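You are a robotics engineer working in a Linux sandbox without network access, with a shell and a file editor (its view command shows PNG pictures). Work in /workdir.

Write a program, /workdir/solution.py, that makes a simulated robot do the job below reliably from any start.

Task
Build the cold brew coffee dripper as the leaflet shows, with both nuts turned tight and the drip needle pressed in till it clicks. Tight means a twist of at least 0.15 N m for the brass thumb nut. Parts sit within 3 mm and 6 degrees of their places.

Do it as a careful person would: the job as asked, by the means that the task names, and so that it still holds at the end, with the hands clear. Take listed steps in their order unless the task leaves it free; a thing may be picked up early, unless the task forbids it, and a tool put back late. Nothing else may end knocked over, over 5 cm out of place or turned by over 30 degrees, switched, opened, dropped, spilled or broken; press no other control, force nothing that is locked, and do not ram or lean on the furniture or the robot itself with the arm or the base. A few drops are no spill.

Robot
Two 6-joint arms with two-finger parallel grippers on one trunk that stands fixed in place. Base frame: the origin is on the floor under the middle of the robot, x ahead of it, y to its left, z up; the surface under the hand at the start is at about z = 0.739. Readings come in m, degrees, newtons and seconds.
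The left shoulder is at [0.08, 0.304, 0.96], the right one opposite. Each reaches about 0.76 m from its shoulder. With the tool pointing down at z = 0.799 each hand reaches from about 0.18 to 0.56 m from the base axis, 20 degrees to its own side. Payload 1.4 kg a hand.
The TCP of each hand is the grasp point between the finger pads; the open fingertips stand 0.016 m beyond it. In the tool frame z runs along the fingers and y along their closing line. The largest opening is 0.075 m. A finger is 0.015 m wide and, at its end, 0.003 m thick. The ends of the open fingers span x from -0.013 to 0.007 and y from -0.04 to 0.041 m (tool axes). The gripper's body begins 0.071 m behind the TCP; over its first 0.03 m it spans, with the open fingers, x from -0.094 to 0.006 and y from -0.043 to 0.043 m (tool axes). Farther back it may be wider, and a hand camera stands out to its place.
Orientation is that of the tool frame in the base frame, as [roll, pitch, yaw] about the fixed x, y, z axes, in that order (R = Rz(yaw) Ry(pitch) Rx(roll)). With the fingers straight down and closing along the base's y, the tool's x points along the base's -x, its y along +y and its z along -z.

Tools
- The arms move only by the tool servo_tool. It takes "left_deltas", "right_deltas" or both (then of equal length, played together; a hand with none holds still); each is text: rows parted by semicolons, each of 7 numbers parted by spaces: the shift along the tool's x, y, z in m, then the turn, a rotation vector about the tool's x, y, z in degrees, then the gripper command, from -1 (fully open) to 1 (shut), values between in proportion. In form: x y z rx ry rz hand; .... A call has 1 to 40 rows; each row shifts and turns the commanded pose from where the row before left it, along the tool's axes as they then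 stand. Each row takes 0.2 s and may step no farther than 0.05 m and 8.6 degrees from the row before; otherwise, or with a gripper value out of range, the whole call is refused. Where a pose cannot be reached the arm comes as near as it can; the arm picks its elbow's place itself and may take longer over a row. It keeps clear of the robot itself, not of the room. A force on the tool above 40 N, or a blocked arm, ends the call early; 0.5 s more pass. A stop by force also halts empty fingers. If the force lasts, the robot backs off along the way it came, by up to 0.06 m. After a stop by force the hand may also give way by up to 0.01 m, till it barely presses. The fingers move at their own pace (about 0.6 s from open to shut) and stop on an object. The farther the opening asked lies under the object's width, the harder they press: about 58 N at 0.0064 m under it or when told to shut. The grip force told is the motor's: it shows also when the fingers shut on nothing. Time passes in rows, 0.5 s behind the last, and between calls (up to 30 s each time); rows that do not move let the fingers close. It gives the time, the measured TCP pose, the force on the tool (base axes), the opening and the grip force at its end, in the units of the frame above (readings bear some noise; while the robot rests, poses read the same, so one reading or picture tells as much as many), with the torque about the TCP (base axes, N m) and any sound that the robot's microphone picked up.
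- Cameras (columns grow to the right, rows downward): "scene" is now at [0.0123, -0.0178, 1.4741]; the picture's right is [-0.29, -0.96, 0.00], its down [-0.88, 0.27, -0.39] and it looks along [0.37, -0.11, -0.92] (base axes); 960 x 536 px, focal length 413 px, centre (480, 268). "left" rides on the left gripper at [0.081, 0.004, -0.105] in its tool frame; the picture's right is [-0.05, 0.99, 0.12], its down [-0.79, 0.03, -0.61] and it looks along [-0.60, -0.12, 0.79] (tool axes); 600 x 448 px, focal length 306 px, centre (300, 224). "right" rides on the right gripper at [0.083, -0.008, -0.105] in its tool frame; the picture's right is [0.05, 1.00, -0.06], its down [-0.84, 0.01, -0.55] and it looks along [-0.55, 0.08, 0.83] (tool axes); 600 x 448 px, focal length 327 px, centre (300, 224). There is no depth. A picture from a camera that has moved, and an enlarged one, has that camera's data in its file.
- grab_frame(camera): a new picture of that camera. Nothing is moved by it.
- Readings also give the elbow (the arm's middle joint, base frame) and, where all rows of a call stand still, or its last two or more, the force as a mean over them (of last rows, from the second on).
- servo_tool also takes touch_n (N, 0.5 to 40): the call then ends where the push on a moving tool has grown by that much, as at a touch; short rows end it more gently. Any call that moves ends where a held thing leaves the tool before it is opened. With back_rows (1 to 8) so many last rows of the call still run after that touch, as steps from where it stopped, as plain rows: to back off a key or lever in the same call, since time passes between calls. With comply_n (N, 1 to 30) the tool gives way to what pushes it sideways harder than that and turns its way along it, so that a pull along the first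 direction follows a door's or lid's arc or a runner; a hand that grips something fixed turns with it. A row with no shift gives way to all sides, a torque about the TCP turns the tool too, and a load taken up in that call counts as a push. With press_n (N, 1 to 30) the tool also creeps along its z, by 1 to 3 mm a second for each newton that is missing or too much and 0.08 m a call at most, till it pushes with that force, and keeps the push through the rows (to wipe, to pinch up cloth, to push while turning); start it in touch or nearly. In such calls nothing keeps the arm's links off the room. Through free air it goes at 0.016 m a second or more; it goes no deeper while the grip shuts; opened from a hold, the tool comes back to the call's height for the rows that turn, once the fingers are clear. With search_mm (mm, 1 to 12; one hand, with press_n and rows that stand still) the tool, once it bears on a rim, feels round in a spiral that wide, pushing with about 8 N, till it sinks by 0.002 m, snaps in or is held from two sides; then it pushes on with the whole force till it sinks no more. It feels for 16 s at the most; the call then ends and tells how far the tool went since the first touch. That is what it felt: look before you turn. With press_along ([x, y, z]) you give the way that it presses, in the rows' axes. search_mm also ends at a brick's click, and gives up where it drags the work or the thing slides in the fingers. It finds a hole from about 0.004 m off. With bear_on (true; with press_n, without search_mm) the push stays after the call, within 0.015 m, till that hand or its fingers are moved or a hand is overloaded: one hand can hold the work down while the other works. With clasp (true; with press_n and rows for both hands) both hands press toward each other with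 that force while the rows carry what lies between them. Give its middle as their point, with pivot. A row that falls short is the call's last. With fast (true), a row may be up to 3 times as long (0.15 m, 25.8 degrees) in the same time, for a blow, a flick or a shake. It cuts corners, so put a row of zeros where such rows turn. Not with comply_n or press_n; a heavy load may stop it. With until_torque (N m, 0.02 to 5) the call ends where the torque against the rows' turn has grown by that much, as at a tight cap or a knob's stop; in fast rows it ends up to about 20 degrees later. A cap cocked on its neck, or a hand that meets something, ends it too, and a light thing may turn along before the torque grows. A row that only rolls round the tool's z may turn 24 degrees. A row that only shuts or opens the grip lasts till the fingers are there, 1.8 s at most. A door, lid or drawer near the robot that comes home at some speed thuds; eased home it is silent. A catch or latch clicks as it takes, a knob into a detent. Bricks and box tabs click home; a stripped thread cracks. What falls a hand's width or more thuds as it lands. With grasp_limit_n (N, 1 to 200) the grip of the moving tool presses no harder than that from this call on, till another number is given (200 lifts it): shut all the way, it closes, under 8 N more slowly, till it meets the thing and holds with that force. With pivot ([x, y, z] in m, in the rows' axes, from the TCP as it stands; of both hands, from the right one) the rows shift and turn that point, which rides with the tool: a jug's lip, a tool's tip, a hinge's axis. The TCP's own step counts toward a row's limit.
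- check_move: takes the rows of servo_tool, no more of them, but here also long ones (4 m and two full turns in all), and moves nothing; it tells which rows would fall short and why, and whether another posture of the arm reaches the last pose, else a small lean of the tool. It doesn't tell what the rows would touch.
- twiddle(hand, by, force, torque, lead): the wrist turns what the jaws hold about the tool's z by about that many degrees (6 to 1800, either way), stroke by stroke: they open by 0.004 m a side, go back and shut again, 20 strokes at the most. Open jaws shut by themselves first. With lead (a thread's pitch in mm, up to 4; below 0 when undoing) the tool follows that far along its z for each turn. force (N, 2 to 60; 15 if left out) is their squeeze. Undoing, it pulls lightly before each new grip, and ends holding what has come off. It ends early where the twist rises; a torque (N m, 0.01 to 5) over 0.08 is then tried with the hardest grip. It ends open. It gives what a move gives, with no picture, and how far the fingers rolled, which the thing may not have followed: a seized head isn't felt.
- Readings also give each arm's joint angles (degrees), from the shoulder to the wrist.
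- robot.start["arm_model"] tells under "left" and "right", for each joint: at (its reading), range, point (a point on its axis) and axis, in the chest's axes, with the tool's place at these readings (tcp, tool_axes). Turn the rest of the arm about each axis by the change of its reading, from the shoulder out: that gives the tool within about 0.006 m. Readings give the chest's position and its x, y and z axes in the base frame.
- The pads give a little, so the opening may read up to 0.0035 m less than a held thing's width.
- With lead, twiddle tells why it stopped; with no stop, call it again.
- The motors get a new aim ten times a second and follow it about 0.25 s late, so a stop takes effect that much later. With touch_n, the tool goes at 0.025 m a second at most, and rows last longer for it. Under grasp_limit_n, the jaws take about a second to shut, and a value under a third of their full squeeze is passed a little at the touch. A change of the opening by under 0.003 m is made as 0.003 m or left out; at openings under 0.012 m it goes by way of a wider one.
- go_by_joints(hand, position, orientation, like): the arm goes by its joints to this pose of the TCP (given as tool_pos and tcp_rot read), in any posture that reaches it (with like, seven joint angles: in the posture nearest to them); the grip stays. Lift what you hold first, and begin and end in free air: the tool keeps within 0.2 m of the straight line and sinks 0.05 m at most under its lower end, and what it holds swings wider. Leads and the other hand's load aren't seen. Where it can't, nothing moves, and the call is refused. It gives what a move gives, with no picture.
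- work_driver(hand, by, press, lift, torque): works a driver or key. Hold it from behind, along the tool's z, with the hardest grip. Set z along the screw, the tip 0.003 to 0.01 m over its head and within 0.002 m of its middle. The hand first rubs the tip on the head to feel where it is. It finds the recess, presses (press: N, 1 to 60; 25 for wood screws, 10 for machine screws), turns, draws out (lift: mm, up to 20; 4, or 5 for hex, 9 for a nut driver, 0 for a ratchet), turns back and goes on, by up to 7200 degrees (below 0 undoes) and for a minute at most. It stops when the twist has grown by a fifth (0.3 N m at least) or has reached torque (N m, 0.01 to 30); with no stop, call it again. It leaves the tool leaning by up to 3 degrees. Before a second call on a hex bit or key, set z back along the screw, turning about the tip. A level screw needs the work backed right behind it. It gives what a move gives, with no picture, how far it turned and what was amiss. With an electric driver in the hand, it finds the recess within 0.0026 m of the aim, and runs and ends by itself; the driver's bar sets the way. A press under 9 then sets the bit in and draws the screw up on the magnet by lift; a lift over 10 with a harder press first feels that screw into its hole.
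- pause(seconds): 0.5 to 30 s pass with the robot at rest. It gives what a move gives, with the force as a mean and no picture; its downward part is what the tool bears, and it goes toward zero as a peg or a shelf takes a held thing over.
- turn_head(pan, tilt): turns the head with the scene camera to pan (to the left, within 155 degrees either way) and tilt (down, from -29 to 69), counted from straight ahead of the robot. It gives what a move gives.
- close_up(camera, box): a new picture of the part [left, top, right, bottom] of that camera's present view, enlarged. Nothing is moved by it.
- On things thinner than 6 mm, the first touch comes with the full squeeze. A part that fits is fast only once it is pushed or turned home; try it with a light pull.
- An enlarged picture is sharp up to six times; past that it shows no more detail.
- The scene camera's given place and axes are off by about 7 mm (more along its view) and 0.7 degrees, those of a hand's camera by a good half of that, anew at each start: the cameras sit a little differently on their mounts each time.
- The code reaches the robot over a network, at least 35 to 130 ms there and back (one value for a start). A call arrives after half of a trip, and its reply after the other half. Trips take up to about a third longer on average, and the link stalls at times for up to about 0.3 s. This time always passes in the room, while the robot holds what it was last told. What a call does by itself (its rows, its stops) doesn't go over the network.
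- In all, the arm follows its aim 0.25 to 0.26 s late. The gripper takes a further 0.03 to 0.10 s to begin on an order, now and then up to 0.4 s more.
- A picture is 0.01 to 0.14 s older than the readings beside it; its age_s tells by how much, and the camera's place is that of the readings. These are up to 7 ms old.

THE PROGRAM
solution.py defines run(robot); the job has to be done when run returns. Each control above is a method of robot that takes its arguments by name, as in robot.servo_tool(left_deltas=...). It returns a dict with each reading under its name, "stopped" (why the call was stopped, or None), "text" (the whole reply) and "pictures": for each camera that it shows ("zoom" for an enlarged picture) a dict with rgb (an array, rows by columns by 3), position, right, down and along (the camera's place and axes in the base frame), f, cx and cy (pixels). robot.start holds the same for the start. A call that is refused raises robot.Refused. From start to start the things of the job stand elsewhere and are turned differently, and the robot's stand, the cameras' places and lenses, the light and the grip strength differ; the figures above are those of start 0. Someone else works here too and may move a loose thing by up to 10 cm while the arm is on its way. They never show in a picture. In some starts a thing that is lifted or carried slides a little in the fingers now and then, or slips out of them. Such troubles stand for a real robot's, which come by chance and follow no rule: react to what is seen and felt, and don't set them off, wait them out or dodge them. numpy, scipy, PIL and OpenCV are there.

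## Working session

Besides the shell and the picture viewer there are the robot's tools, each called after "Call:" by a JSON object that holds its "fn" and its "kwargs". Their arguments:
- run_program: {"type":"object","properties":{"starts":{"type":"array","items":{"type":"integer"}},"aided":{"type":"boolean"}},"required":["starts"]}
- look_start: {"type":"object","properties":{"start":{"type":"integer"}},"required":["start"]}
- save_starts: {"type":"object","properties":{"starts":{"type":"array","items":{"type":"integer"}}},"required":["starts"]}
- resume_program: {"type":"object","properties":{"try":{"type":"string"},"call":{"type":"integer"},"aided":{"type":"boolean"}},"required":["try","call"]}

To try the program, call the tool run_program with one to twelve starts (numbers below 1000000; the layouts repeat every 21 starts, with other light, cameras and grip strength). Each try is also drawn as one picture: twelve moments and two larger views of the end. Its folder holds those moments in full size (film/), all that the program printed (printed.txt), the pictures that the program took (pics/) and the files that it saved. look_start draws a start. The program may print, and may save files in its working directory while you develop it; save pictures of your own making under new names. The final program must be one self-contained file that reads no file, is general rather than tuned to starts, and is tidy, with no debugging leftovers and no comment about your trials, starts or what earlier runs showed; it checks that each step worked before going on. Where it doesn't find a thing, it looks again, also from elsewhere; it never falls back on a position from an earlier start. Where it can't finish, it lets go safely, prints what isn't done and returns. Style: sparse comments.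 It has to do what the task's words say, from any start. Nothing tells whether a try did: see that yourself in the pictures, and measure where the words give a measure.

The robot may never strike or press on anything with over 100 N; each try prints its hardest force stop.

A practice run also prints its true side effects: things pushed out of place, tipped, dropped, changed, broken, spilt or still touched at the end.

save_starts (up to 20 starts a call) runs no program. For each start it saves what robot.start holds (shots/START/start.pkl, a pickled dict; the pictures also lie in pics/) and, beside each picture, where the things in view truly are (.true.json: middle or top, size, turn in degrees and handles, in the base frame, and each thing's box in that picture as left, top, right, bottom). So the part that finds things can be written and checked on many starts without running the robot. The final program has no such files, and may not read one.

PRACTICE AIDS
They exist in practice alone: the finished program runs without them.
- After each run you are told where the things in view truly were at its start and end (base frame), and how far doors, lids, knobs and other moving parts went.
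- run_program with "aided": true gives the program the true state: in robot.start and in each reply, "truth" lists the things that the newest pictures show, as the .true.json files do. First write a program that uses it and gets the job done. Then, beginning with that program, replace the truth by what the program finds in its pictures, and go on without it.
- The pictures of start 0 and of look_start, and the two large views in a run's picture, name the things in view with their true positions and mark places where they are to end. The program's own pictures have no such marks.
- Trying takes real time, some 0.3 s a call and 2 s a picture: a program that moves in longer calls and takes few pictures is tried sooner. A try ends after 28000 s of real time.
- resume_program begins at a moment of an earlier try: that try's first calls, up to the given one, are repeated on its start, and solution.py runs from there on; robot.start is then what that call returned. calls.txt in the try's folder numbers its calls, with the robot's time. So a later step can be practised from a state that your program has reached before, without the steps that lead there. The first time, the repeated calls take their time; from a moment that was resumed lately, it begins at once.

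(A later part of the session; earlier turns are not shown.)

View /workdir/pics/a.png

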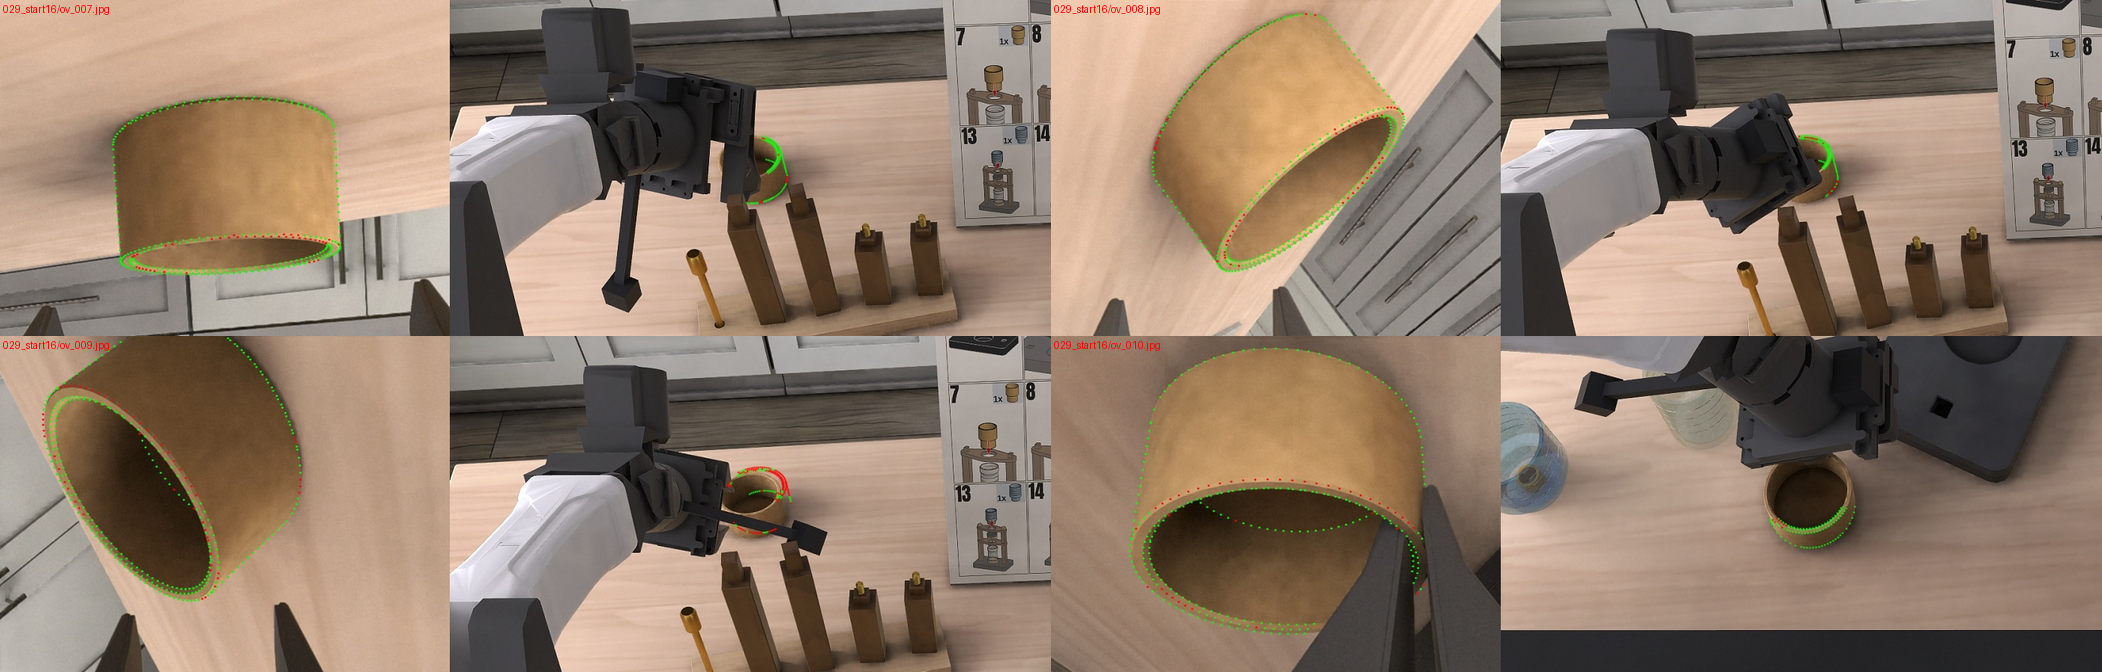

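```bash
cd /workdir && wc -l src/*.py && ls exp tools
```

```text
   107 src/a_geom.py
    67 src/b_kin.py
    74 src/c_body.py
   284 src/c_shapes.py
   220 src/d_fit.py
    77 src/dev.py
   300 src/e_world.py
   320 src/f_find.py
   195 src/g_plan.py
   158 src/h_arm.py
   150 src/i_sight.py
   141 src/j_choose.py
   381 src/k_build.py
  2474 total
exp:
__pycache__
c_shapes_old.py
cal0.pkl
cal0.py
cal1.py
cal2.py
cal3.py
cal4.py
col.py
collect.py
det.py
detall.py
drift.py
feas.py
fing.py
ghost.py
jl.py
leaf.py
leaf2.py
lib0.py
main.py
mkw.py
mock.py
nutfit.py
ov0.py
prof.py
prof2.py
rect.py
show.py
stiff.py
stiff2.py
sv.py
sv2.py
t.py
why.py

tools:
build.py
col_105.pkl
col_106.pkl
col_107.pkl
col_108.pkl
col_109.pkl
col_110.pkl
col_111.pkl
col_112.pkl
col_113.pkl
col_114.pkl
col_115.pkl
col_116.pkl
col_117.pkl
col_118.pkl
col_119.pkl
col_120.pkl
col_121.pkl
col_122.pkl
col_123.pkl
col_124.pkl
col_125.pkl
ed.py
env.sh
k0.py
lay.py
layouts.pkl
mont.py
old
s.sh
world_0.pkl
world_1.pkl
world_10.pkl
world_11.pkl
world_12.pkl
world_13.pkl
world_14.pkl
world_15.pkl
world_16.pkl
world_17.pkl
world_18.pkl
world_19.pkl
world_2.pkl
world_20.pkl
world_3.pkl
world_4.pkl
world_5.pkl
world_6.pkl
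world_7.pkl
world_8.pkl
world_9.pkl
```

```bash
cd /workdir && cat src/k_build.py
```

```text
from j_choose import *


# ---------------------------------------------------------------- building

NUDGED, MOVED, SWAYED = spread(1.5, 0, 0, 1), spread(6, 0, 0, 4), spread(3, 0.5, 1, 2)
# How far a part may sit off in the fingers: across the pads, along the closing line and along its own axis.
PINCHED = np.array([1.2 * MM, 0.4 * MM, 1.2 * MM, 0.01, 0.02, 0.01])
SLID = np.array([3 * MM, 0.3 * MM, 3 * MM, 0.02, 0.07, 0.02])


class NutTurner:
    """Runs a nut down its stud stroke by stroke, tightens it and sets the tower straight again."""

    def __init__(self, job, nut):
        self.job, self.nut, self.size = job, nut, MM * job.world.scale
        self.width = GRIPS['nut'][0] * self.size
        self.opening = self.width + 0.014
        holds = [hold for hold in styles('nut', job.world.scale)[0][1::2] if hold[2, 2] < -0.3]
        ways = [(arm, hold, self.swing(arm, hold)) for arm in job.arms for hold in holds]
        self.arm, self.hold, angles = max(ways, key=lambda way: len(way[2]) * (0.5 - way[1][2, 2]))
        if len(angles) < 8:
            raise Setback('no hand can turn the nut')
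        self.first, self.last = angles[-1], angles[1]
        note('screw', self.arm.name, 'lean', np.arccos(-self.hold[2, 2]) / DEG, 'sweep', (self.first - self.last) / DEG)  # DEV

    def swing(self, arm, hold):
        """The widest stretch of turns about the upright through which the arm can hold the nut in this way."""
        bottom = self.job.seat[:3, 3] - UP * NUT_TRAVEL * self.size
        angles = bearing(arm.name, bottom) + np.arange(-120, 121, 4) * DEG
        room, free = Room(self.job.world, arm, [self.nut], alone=True), True
        for rise in (0, 20 * MM):
            q = arm.posture(frame(bottom + UP * rise) @ frame(R=rz(angles)) @ hold)
            free &= (arm.leeway(q) > 2.5 * DEG) & (room.clearance(q, self.opening) > 1 * MM + rise / 4)
        return max(np.split(angles, np.flatnonzero(~free)), key=len)[1:]

    @property
    def height(self):
        """Of the nut over the shelf, in mm."""
        return self.job.offset(self.nut)[2] + NUT_TRAVEL

    def at(self, angle):
        lower = self.height - np.clip(self.height - 2.5, 0, NUT_TRAVEL)
        return frame(self.nut.position - UP * lower * self.size) @ frame(R=rz(angle)) @ self.hold

    @property
    def angle(self):
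        middle = (self.first + self.last) / 2
        return middle + wrap(yaw_of(self.arm.tool(self.arm.aim) @ inv(self.hold)) - middle)

    def sweep(self, end, opening, pace=16 * DEG, **options):
        rows = np.arange(2 + int(abs(end - self.angle) / pace))
        speed = np.minimum(np.minimum(rows, rows[::-1]) + 0.6, 2)
        angles = self.angle + (end - self.angle) * np.cumsum(speed) / speed.sum()
        self.arm.follow(self.arm.posture(self.at(angles)), opening, fast=True, **options)

    def turn(self, angle, shift=0):
        T = self.arm.tool(self.arm.aim)
        axis = (T @ inv(self.hold))[:3, 3]
        self.arm.line(frame(axis + shift, rz(angle)) @ shifted(T, -axis), step=0.004)

    def look(self):
        self.nut.loosen(spread(0.2, 0.5, 0, 0))
        self.job.inspect(self.arm, self.nut, spread(0.7, 2, 0, 0))
        import dev; dev.truth(self.job)  # DEV

    def run_down(self):
        """Strokes till the twist rises; the last ones are slow and light, to spare the thread."""
        turns = (self.first - self.last) / (2 * np.pi)
        for _ in range(int((max(self.height, 0) / PITCH + 3) / turns)):
            before = self.height
            try:
                if before > 1.2:
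                    self.sweep(self.last, self.width - 2.2 * MM, until_torque=0.16)
                else:
                    self.sweep(self.last, 0, 9 * DEG, until_torque=0.12, grasp_limit_n=12)
            except Stopped:
                return
            note('  stroke', before, self.arm.torque, self.arm.gap / MM, (apply(self.arm.pose(), TIPS) - apply(self.at(self.last), TIPS)) / MM)  # DEV
            if self.arm.gap < self.width / 2:
                return
            self.nut.local = raised(self.nut.local, -min(PITCH * turns, before) * MM)
            self.sweep(self.first, self.opening)
            if before > 2.5 >= self.height:
                self.arm.line(self.at(self.first))
                self.look()
        raise Setback('the nut turns without getting tight')

    def tighten(self):
        gap = self.arm.jaws(0, 30)
        if gap < self.width / 2:
            self.nut.lose()
            raise Astray("the nut isn't on its stud")
        for _ in range(12 if gap > self.width - 3 * MM else 0):
            self.turn(-1.2 * DEG)
            note('  tighten', self.arm.twisting, self.arm.torque, yaw_of(self.arm.read) / DEG)  # DEV
            if self.arm.twisting > TIGHT:
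                return True
        return False

    def misfit(self):
        """The turn about the nut and the shift that would set the upper shelf squarely over the base."""
        job, shelf = self.job, [t for t in self.job.built if t.kind == 'shelf'][-1]
        job.sight(job.pictures(self.arm, shelf.corners), [shelf], {shelf: SWAYED}, {shelf: 3 * SWAYED})
        turn = wrap(yaw_of(job.base.pose()) - yaw_of(shelf.pose()), np.pi)
        along = job.base.pose()[:3, 0] * job.step.x * self.size
        shift = (job.base.position + along - shelf.position - rz(-turn) @ along) * (1, 1, 0)
        import dev; note('  misfit', turn / DEG, shift / MM); dev.truth(job)  # DEV
        return turn, shift

    def straighten(self):
        for _ in range(3):
            self.arm.ease()
            self.job.built[11].loosen(SWAYED / 2)
            turn, shift = self.misfit()
            if abs(turn) < 0.8 * DEG and norm(shift) < 2 * MM:
                return
            self.turn(turn, shift * (norm(shift) > 2 * MM))
            note('  back', self.arm.twisting, self.arm.torque)  # DEV

    def run(self):
        job, arm = self.job, self.arm
        job.park(*set(job.arms) - {arm})
        job.go(arm, arm.posture(raised(self.at(self.first), 0.016)), self.opening)
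        try:
            for _ in range(4):
                self.look()
                arm.settle(self.at(self.first), 1.5 * MM)
                self.run_down()
                if self.tighten():
                    break
                arm.ease(self.opening)
                self.sweep(self.first, self.opening)
            else:
                raise Setback("the nut doesn't get tight")
            self.straighten()
        finally:
            arm.ease(self.opening)
            arm.line(raised(arm.tool(arm.aim), 0.018))
        self.look()
        self.misfit()  # DEV
        if self.height > 3:
            raise Setback('the nut has jammed over the shelf')


class Builder(Planner):
    @property
    def clicked(self):
        return 'click' in self.heard or 'snap' in self.heard

    def pick(self, thing, grasp):
        arm, before = grasp.arm, thing.pose()
        hold, clear = inv(before) @ grasp.tool, inv(before) @ grasp.clear
        turning = spread(1, 1, 1, thing.kind in SYMMETRY or tilt_of(before) > 25 * DEG) > 0
        self.park(*set(self.arms) - {arm})
        self.go(arm, arm.posture(grasp.clear), grasp.opening)
        thing.loosen(NUDGED / 3 * turning)
        if not self.sight(self.pictures(arm, thing.corners), [thing], {thing: MOVED * turning}):
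            thing.lose()
            raise Astray(f'the {thing.kind} is no longer where it was')
        if np.max(np.divide(gap_between(before, thing.pose()), (0.012, 6 * DEG))) > 1:
            raise Astray(f'the {thing.kind} has been moved')
        arm.line(thing.pose() @ clear)
        with arm.way_back():
            arm.settle(thing.pose() @ hold, 1.4 * MM, 0.007 * unit((grasp.clear - grasp.tool)[:3, 3]))
            gap = arm.jaws(0)
            note(' gap', gap / MM, grasp.width / MM, (inv(thing.pose() @ hold) @ arm.pose())[:3, 3] / MM)  # DEV
            if abs(gap + MM - grasp.width) > 4 * MM or gap < EMPTY:
                thing.lose()
                arm.jaws(grasp.opening)
                raise Astray(f'the fingers missed the {thing.kind}')
        hold = squared(hold)
        thing.put(arm, inv(hold), PINCHED, frame(apply(hold, (0, 0, 0.012)), np.c_[np.cross(hold[:3, 1], UP), hold[:3, 1], UP]))
        arm.load = thing
        arm.line(raised(arm.tool(arm.aim), grasp.rise), step=0.008)

    def holding(self, grasp, T):
        """The tool pose, near the planned one, that has the held part at T or turned to an equal pose."""
        thing = grasp.arm.load
        in_hand = inv(grasp.arm.pose()) @ thing.pose()
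        yaw = yaw_of(inv(T) @ grasp.tool @ in_hand)
        if thing.kind in SYMMETRY:
            yaw -= wrap(yaw, SYMMETRY[thing.kind])
        return T @ frame(R=rz(yaw)) @ inv(in_hand)

    def look_at_tower(self, pictures):
        others = [t for t in [self.base] + self.built if t.kind not in (*GLASS, 'filter', 'nut') and t not in self.mates]
        things = self.mates + sorted(others, key=lambda t: -t.corners[:, 2].max() - 0.03 * (t.kind == 'shelf'))[:4]
        swayed = [t for t in things if t is not self.base]
        return self.sight(pictures, things, {self.base: NUDGED} | dict.fromkeys(swayed, SWAYED / 3),
                          {self.base: MOVED} | dict.fromkeys(swayed, SWAYED))

    def look_at_load(self, pictures, thing):
        if not self.sight(pictures, [thing], {thing: SLID}, {thing: 3 * SLID}, least=0.45):
            raise Setback(f"the {thing.kind} isn't seen in the fingers")

    def look_at_work(self, arm):
        thing, entry = arm.load, raised(self.seat, self.step.snug * MM)
        pictures = self.pictures(arm, np.vstack([thing.corners, apply(entry, 1.2 * thing.shape.corners * (1, 1, -0.2)),
                                                 apply(entry, SHAPES['lid'].corners * (1.6, 1.6, -1.6))]))
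        if not self.look_at_tower(pictures):
            raise Astray("the dripper isn't where it was")
        self.look_at_load(pictures, thing)

    def inspect(self, arm, thing, *doubts):
        """Whether a part that has been let go is seen about where it belongs."""
        self.base.loosen(NUDGED / 5)
        pictures = self.pictures(arm, np.vstack([t.corners for t in [thing] + self.mates]))
        self.look_at_tower(pictures)
        seen = self.sight(pictures, [thing], *[{thing: doubt} for doubt in doubts], least=0.45)
        note('  seated', seen, self.offset(thing), tilt_of(thing.pose()) / DEG)  # DEV
        return seen

    def sits(self, thing):
        if thing.kind == 'needle':
            return self.clicked
        foot = apply(thing.place(), thing.shape.corners * (1, 1, 0))
        return norm(self.offset(thing)[:2]) < 5 and foot[:, 2].max() - self.seat[2, 3] < 4.5 * MM

    def insert(self, grasp):
        """Lines the held part up over its seat and lowers it till it is home."""
        arm, thing, step, size = grasp.arm, grasp.arm.load, self.step, MM * self.world.scale
        offset = partial(self.offset, thing)

        def over(height, aside=0):
            return shifted(self.holding(grasp, raised(self.seat, height * size)), aside)

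        def line_up(aside):
            for k in range(4):
                arm.stroke(over(step.snug + 4.5, aside))
                self.look_at_work(arm)
                note('  lined up', offset(), gap_between(over(0), arm.pose())[1] / DEG)  # DEV
                if max(norm(offset()[:2] - aside[:2] / MM), gap_between(over(0), arm.pose())[1] / (0.7 * DEG)) < 1 + k / 4:
                    return
                arm.learn()

        def lower(aside):
            for height in (*np.arange(step.snug - 3.5, 1, -7), *[-1.5] * (step.kind != 'needle')):
                arm.line(over(height, aside), step=0.002)
                note('  down', height, offset(), arm.force)  # DEV
                if offset()[2] > height + 2.8 or norm(offset()[:2] - aside[:2] / MM) > 3.5:
                    break
            return offset()[2] < min(step.snug - 2, 8)

        def home():
            return self.clicked if step.kind == 'needle' else offset()[2] < 2.5

        def push_home():
            """Pushes ever harder till the needle clicks, or gently till another part is down."""
            for _ in range({'needle': 12, 'shelf': 1}.get(step.kind, 3)):
                if home() or norm(offset()[:2]) > 8 or abs(arm.force[2]) > HARDEST_PUSH:
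                    break
                arm.press(over(offset()[2] - 1), self.seat[:3, 3], 4)
                note('  pressed', offset(), arm.force, arm.trim / DEG)  # DEV
            return home()

        self.look_at_work(arm)
        if np.max(np.divide(gap_between(over(0), grasp.tool), (0.015, 5 * DEG))) > 1:
            raise Setback(f'the {thing.kind} has shifted in the fingers')
        arm.line(over(max(offset()[2], step.entry + 8)))
        with arm.way_back():
            for attempt in range(6):
                aside = 1.3 * MM * (attempt > 1) * heading(2.4 * (attempt + self.setbacks))
                line_up(aside)
                self.heard = ''
                if lower(aside) and push_home():
                    return
                arm.ease()
            raise Setback(f"the {thing.kind} doesn't go into its place")

    def set_down(self, grasp):
        arm, thing = grasp.arm, grasp.arm.load
        with suppress(Setback):
            self.look_at_load(self.pictures(arm, thing.corners), thing)
        with arm.way_back():
            arm.line(*[self.holding(grasp, raised(grasp.part, height)) for height in (0.008, -0.001)], step=0.004)

    def leave(self, arm, T, home):
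        """Has the arm's load stand at T, turned about its own axis as it was held."""
        thing, arm.load = arm.load, None
        T = T @ frame(R=rz(yaw_of(inv(T) @ thing.pose())))
        if home:
            local = inv(self.base.pose()) @ T
            thing.put(self.base, frame(local[:3, 3] / self.world.scale, local[:3, :3]), spread(0.4, 0.4, 0.2, 1))
        else:
            thing.lay(T, spread(2, 0, 0, 1))

    def deliver(self, grasp):
        arm, thing = grasp.arm, grasp.arm.load
        self.go(arm, arm.posture(raised(grasp.tool, grasp.rise)))
        (self.insert if grasp.home else self.set_down)(grasp)
        self.leave(arm, self.seat if grasp.home else grasp.part, grasp.home)
        arm.ease(grasp.opening)
        arm.line(shifted(arm.tool(arm.aim), (grasp.clear - grasp.tool)[:3, 3]))
        if grasp.home and not self.inspect(arm, thing, spread(1.5, 2.5, 2, 2), spread(3, 7, 6, 4)):
            self.look_elsewhere(thing)

    def look_elsewhere(self, thing):
        """A part that was felt going home but doesn't show there counts as in its seat unless the table shows it."""
        local = thing.local
        self.park(*self.arms)
        thing.lose()
        Finder(self.world, self.mosaic()).review()
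        if thing.lost:
            thing.put(self.base, local, SWAYED / 3)

    def advance(self):
        """Takes the next action of the present step."""
        things = [t for t in self.world.all(self.step.kind) if t not in self.built]
        there = [t for t in things if t.parent is self.base]
        loaded = [arm for arm in self.arms if arm.load]
        if self.base.lost or all(t.lost for t in things):
            raise Astray(f"the {'base' if self.base.lost else self.step.kind} isn't to be seen")
        if loaded:
            self.deliver(self.plan_leaving(loaded[0], 2.5 * self.setbacks))
        elif there and self.sits(there[0]):
            if self.step.kind == 'nut':
                NutTurner(self, there[0]).run()
            self.built.append(there[0])
        else:
            self.fetch(there or [t for t in things if not t.lost])

    def fetch(self, things):
        plan = self.plan({t: self.takings(t) for t in things}, self.stops(things[0]))
        plan = plan or self.plan_pinch(things[0]) or self.plan_room(things[0])
        if not plan:
            raise Setback(f'the {self.step.kind} is out of reach')
        thing, taking, leaving = plan
        self.pick(thing, taking)
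        self.deliver(leaving)

    def recover(self, setback):
        """Finds out how things stand after a setback."""
        self.call('pause', seconds=1)
        for arm in self.arms:
            thing = arm.load
            if thing and arm.gap < EMPTY:
                fell_in = thing.kind == self.step.kind and norm(self.offset(thing)[:2]) < 12
                self.leave(arm, self.seat, True)
                if not (fell_in and self.inspect(arm, thing, spread(1.5, 2.5, 2, 2), spread(4, 12, 10, 4))):
                    thing.lose()
        if isinstance(setback, Astray) or not any(arm.load for arm in self.arms):
            self.search()

    def do_step(self):
        step, setback, self.setbacks, self.heard = self.step, None, 0, ''
        import dev; dev.checkpoint(self)  # DEV
        for _ in range(16):
            try:
                if setback:
                    self.recover(setback)
                    setback = None
                self.advance()
            except Setback as error:
                note('SETBACK', repr(error))  # DEV
                setback, self.setbacks = error, self.setbacks + 1
            if step in STEPS[:len(self.built)]:
                return
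        raise setback or Setback(f"the {step.kind} doesn't get to its place")

    def stand_back(self):
        """Puts down whatever is held and takes both hands away from the work."""
        for arm in self.arms * 2:
            with suppress(Setback):
                if arm.load:
                    self.deliver(self.plan_leaving(arm, 100))
                self.park(arm)


def run(robot):
    import dev; robot = dev.Rec(robot)  # DEV
    job = Builder(robot)
    try:
        job.survey()
        for _ in STEPS:
            job.do_step()
        print('The dripper is built.')
    except Setback as setback:
        print(f'Stopped, as {setback}. Not done:', ', '.join(step.kind for step in STEPS[len(job.built):]))
    job.stand_back()
    import dev; dev.final(job)  # DEV
```

```bash
cd /workdir && cat src/j_choose.py
```

```text
from i_sight import *


# ---------------------------------------------------------------- choosing what to move where

LIFT = 0.016


class Planner(Observer):
    def __init__(self, robot):
        super().__init__(robot)
        self.base, self.built = self.world.one('base'), []

    @property
    def step(self):
        return STEPS[len(self.built)]

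    @property
    def mates(self):
        return [self.built[k] for k in self.step.on] or [self.base]

    @property
    def seat(self):
        """Where the part of this step belongs, going by the parts that take it."""
        step, mates = self.step, self.mates
        T = self.base.pose() @ frame(np.array([step.x, 0, step.z]) * MM * self.world.scale)
        if step.on:
            tops = [apply(t.place(), UP * t.shape.height) for t in mates]
            T[:2, 3] = np.mean(tops, 0)[:2]
            if len(mates) == 2:
                T[:3, :3] = rz(np.arctan2(*(tops[1] - tops[0])[1::-1]))
            elif step.kind == 'short':
                T[:3, :3] = rz(yaw_of(mates[0].pose()))
        return T

    @property
    def headroom(self):
        return (self.step.entry * self.world.scale + 14) * MM

    def offset(self, thing):
        """How far the part is from the seat, in mm at nominal size."""
        return (thing.position - self.seat[:3, 3]) / MM / self.world.scale

    def grasps(self, thing, T, rise, home=False, without=(), **how):
        return [Grasps(Room(self.world, arm, [thing, *without], alone=True), thing, T, rise, home, **how) for arm in self.arms]

    def takings(self, thing, **how):
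        rise = self.headroom if thing.parent else {'long': 0.024, 'needle': 0.026}.get(thing.kind, LIFT)
        return self.grasps(thing, thing.pose(), rise, **how)

    def free_spots(self, thing, radius, elbow_room):
        """Places on the table, the handiest first."""
        world = self.world
        grid = grid_over([(0.26, -0.56), (0.54, 0.56)], 0.035) + UP * world.table
        free = Room(world, self.arms[0], [thing], alone=True).gaps(with_radii(grid + UP * 0.012, 0.0), 0.2)
        free = np.minimum(free, world.inside_table(grid)) - radius
        appeal = np.minimum(free, elbow_room) - 0.15 * np.linalg.norm(grid[:, :2] - (0.38, 0), axis=1) - (free < 0.012)
        while appeal.max() > -0.5:
            spot = grid[np.argmax(appeal)]
            appeal[np.linalg.norm(grid - spot, axis=1) < 0.08] = -1
            yield spot

    def rests(self, thing, elbow_room=0.06):
        """Poses in which a part can be left on the table: upright if it stands firmly, and lying if it has toppled."""
        kind, shape = thing.kind, thing.shape
        if kind not in ('long', 'needle'):
            stances = turns(frame(), SYMMETRY.get(kind, 0.1), 46 * DEG)
            yield from islice((shifted(T, p) for p in self.free_spots(thing, shape.radius, elbow_room) for T in stances), 12)
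        for stance in toppled(kind, self.world.scale)[:int(tilt_of(thing.pose()) > 60 * DEG)]:
            for p in islice(self.free_spots(thing, shape.reach, elbow_room), 3):
                yield from (shifted(T, p) for T in turns(stance, 2 * np.pi, 61 * DEG))

    def stops(self, thing):
        """The grasps at the seat and at places on the way, each with what it costs to go on from there."""
        leavings = self.grasps(thing, self.seat, self.headroom, True)
        through = np.array([g.cost for g in leavings])
        yield leavings, 0
        for T in self.rests(thing):
            leavings = self.grasps(thing, T, LIFT)
            costs = np.array([g.cost for g in leavings])
            onward = np.min(costs + through) + 2
            through = np.minimum(through, costs + onward)
            yield leavings, onward

    def plan(self, takings, stops):
        """The cheapest way to bring one of the things to one of the stops: the thing and its two grasps."""
        best, enough = (np.inf,), min(g.cost.min() for pair in takings.values() for g in pair)
        for rank, (leavings, onward) in enumerate(stops if np.isfinite(enough) else ()):
            for thing in takings:
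                for taking, leaving in zip(takings[thing], leavings):
                    whim = self.world.rng.uniform(0, 1.5 * max(0, self.setbacks - 1), len(taking.cost))
                    cost = taking.cost + leaving.cost + onward + whim
                    k = np.argmin(cost)
                    if cost[k] < best[0]:
                        best = (cost[k], thing, taking.best[k], leaving.best[k])
            enough += 1 if rank else 6 + min(12, *(g.cost.min() for g in leavings))
            if best[0] <= enough:
                break
        note('plan', list(takings)[0].kind, best[0], *([best[2].arm.name, (best[2].arm.posture(best[2].tool) / DEG).round(), 'lean', np.arccos(-best[2].tool[2, 2]) / DEG, np.arccos(-best[3].tool[2, 2]) / DEG, 'home' if best[3].home else best[3].part[:3, 2:].T.ravel()] if len(best) > 1 else []))  # DEV
        return best[1:]

    def plan_pinch(self, thing):
        """A plan to bring a hollow part nearer by its rim, which reaches farther than a grasp across it."""
        if thing.kind not in HOLLOW:
            return ()
        pinches, room = rim_pinches(thing.kind, self.world.scale), Room(self.world, self.arms[0], [thing], alone=True)
        takings, holds = self.takings(thing, holds=pinches, width=RIM), np.array([squared(T) for T in pinches])
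        for taking, (k, hold) in product(takings, enumerate(holds)):
            tipped = apply(taking.best[k].tool @ inv(hold), thing.shape.skin * self.world.scale)
            taking.cost[k] += 0 if room.gaps(with_radii(tipped, 3 * MM)).min() > 0 else np.inf
        return self.plan({thing: takings}, ((self.grasps(thing, T, LIFT, holds=holds, width=RIM), 0) for T in self.rests(thing)))

    def plan_room(self, thing):
        """A plan to set aside a part that keeps the hands from this one or from its seat."""
        def cost(without):
            ends = self.takings(thing, without=without), self.grasps(thing, self.seat, self.headroom, True, without)
            return [min(g.cost.min() for g in end) for end in ends]

        spot = (thing.middle, self.seat[:3, 3])[np.argmax(cost(()))]
        others = [t for t in self.world.loose() if t.kind not in (*FITTINGS, 'long', 'needle') and t is not thing]
        others = sorted(others, key=lambda t: norm((t.middle - spot)[:2]) - t.shape.height / 2)[:5]
        for count in (1, 2, 3):
            groups = {group: sum(cost(group)) for group in combinations(others, count)}
            for other in dict.fromkeys(t for group in sorted(groups, key=groups.get) if groups[group] < 30 for t in group):
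                plan = self.plan({other: self.takings(other)}, ((self.grasps(other, T, LIFT), 0) for T in self.rests(other, 0.13)))
                if plan:
                    return plan
        return ()

    def plan_leaving(self, arm, reluctance):
        """How the held part can be left as it now sits in the fingers: in its seat, or else on the table."""
        thing, room = arm.load, Room(self.world, arm, alone=True)
        as_held = partial(Grasps, room, thing, holds=np.array([inv(thing.pose()) @ arm.pose()]), width=arm.gap + MM)
        ways = [(6 + k / 2, as_held(T, LIFT)) for k, T in enumerate(self.rests(thing))]
        if thing.kind == self.step.kind and not self.base.lost:
            ways.append((reluctance, as_held(self.seat, self.headroom, True)))
        extra, grasps = min(ways, key=lambda way: way[0] + way[1].cost[0])
        note('leaving', thing.kind, extra + grasps.cost[0], grasps.best[0].home)  # DEV
        if not np.isfinite(grasps.cost[0]):
            raise Setback(f'there is no way to put the {thing.kind} down')
        return grasps.best[0]
```

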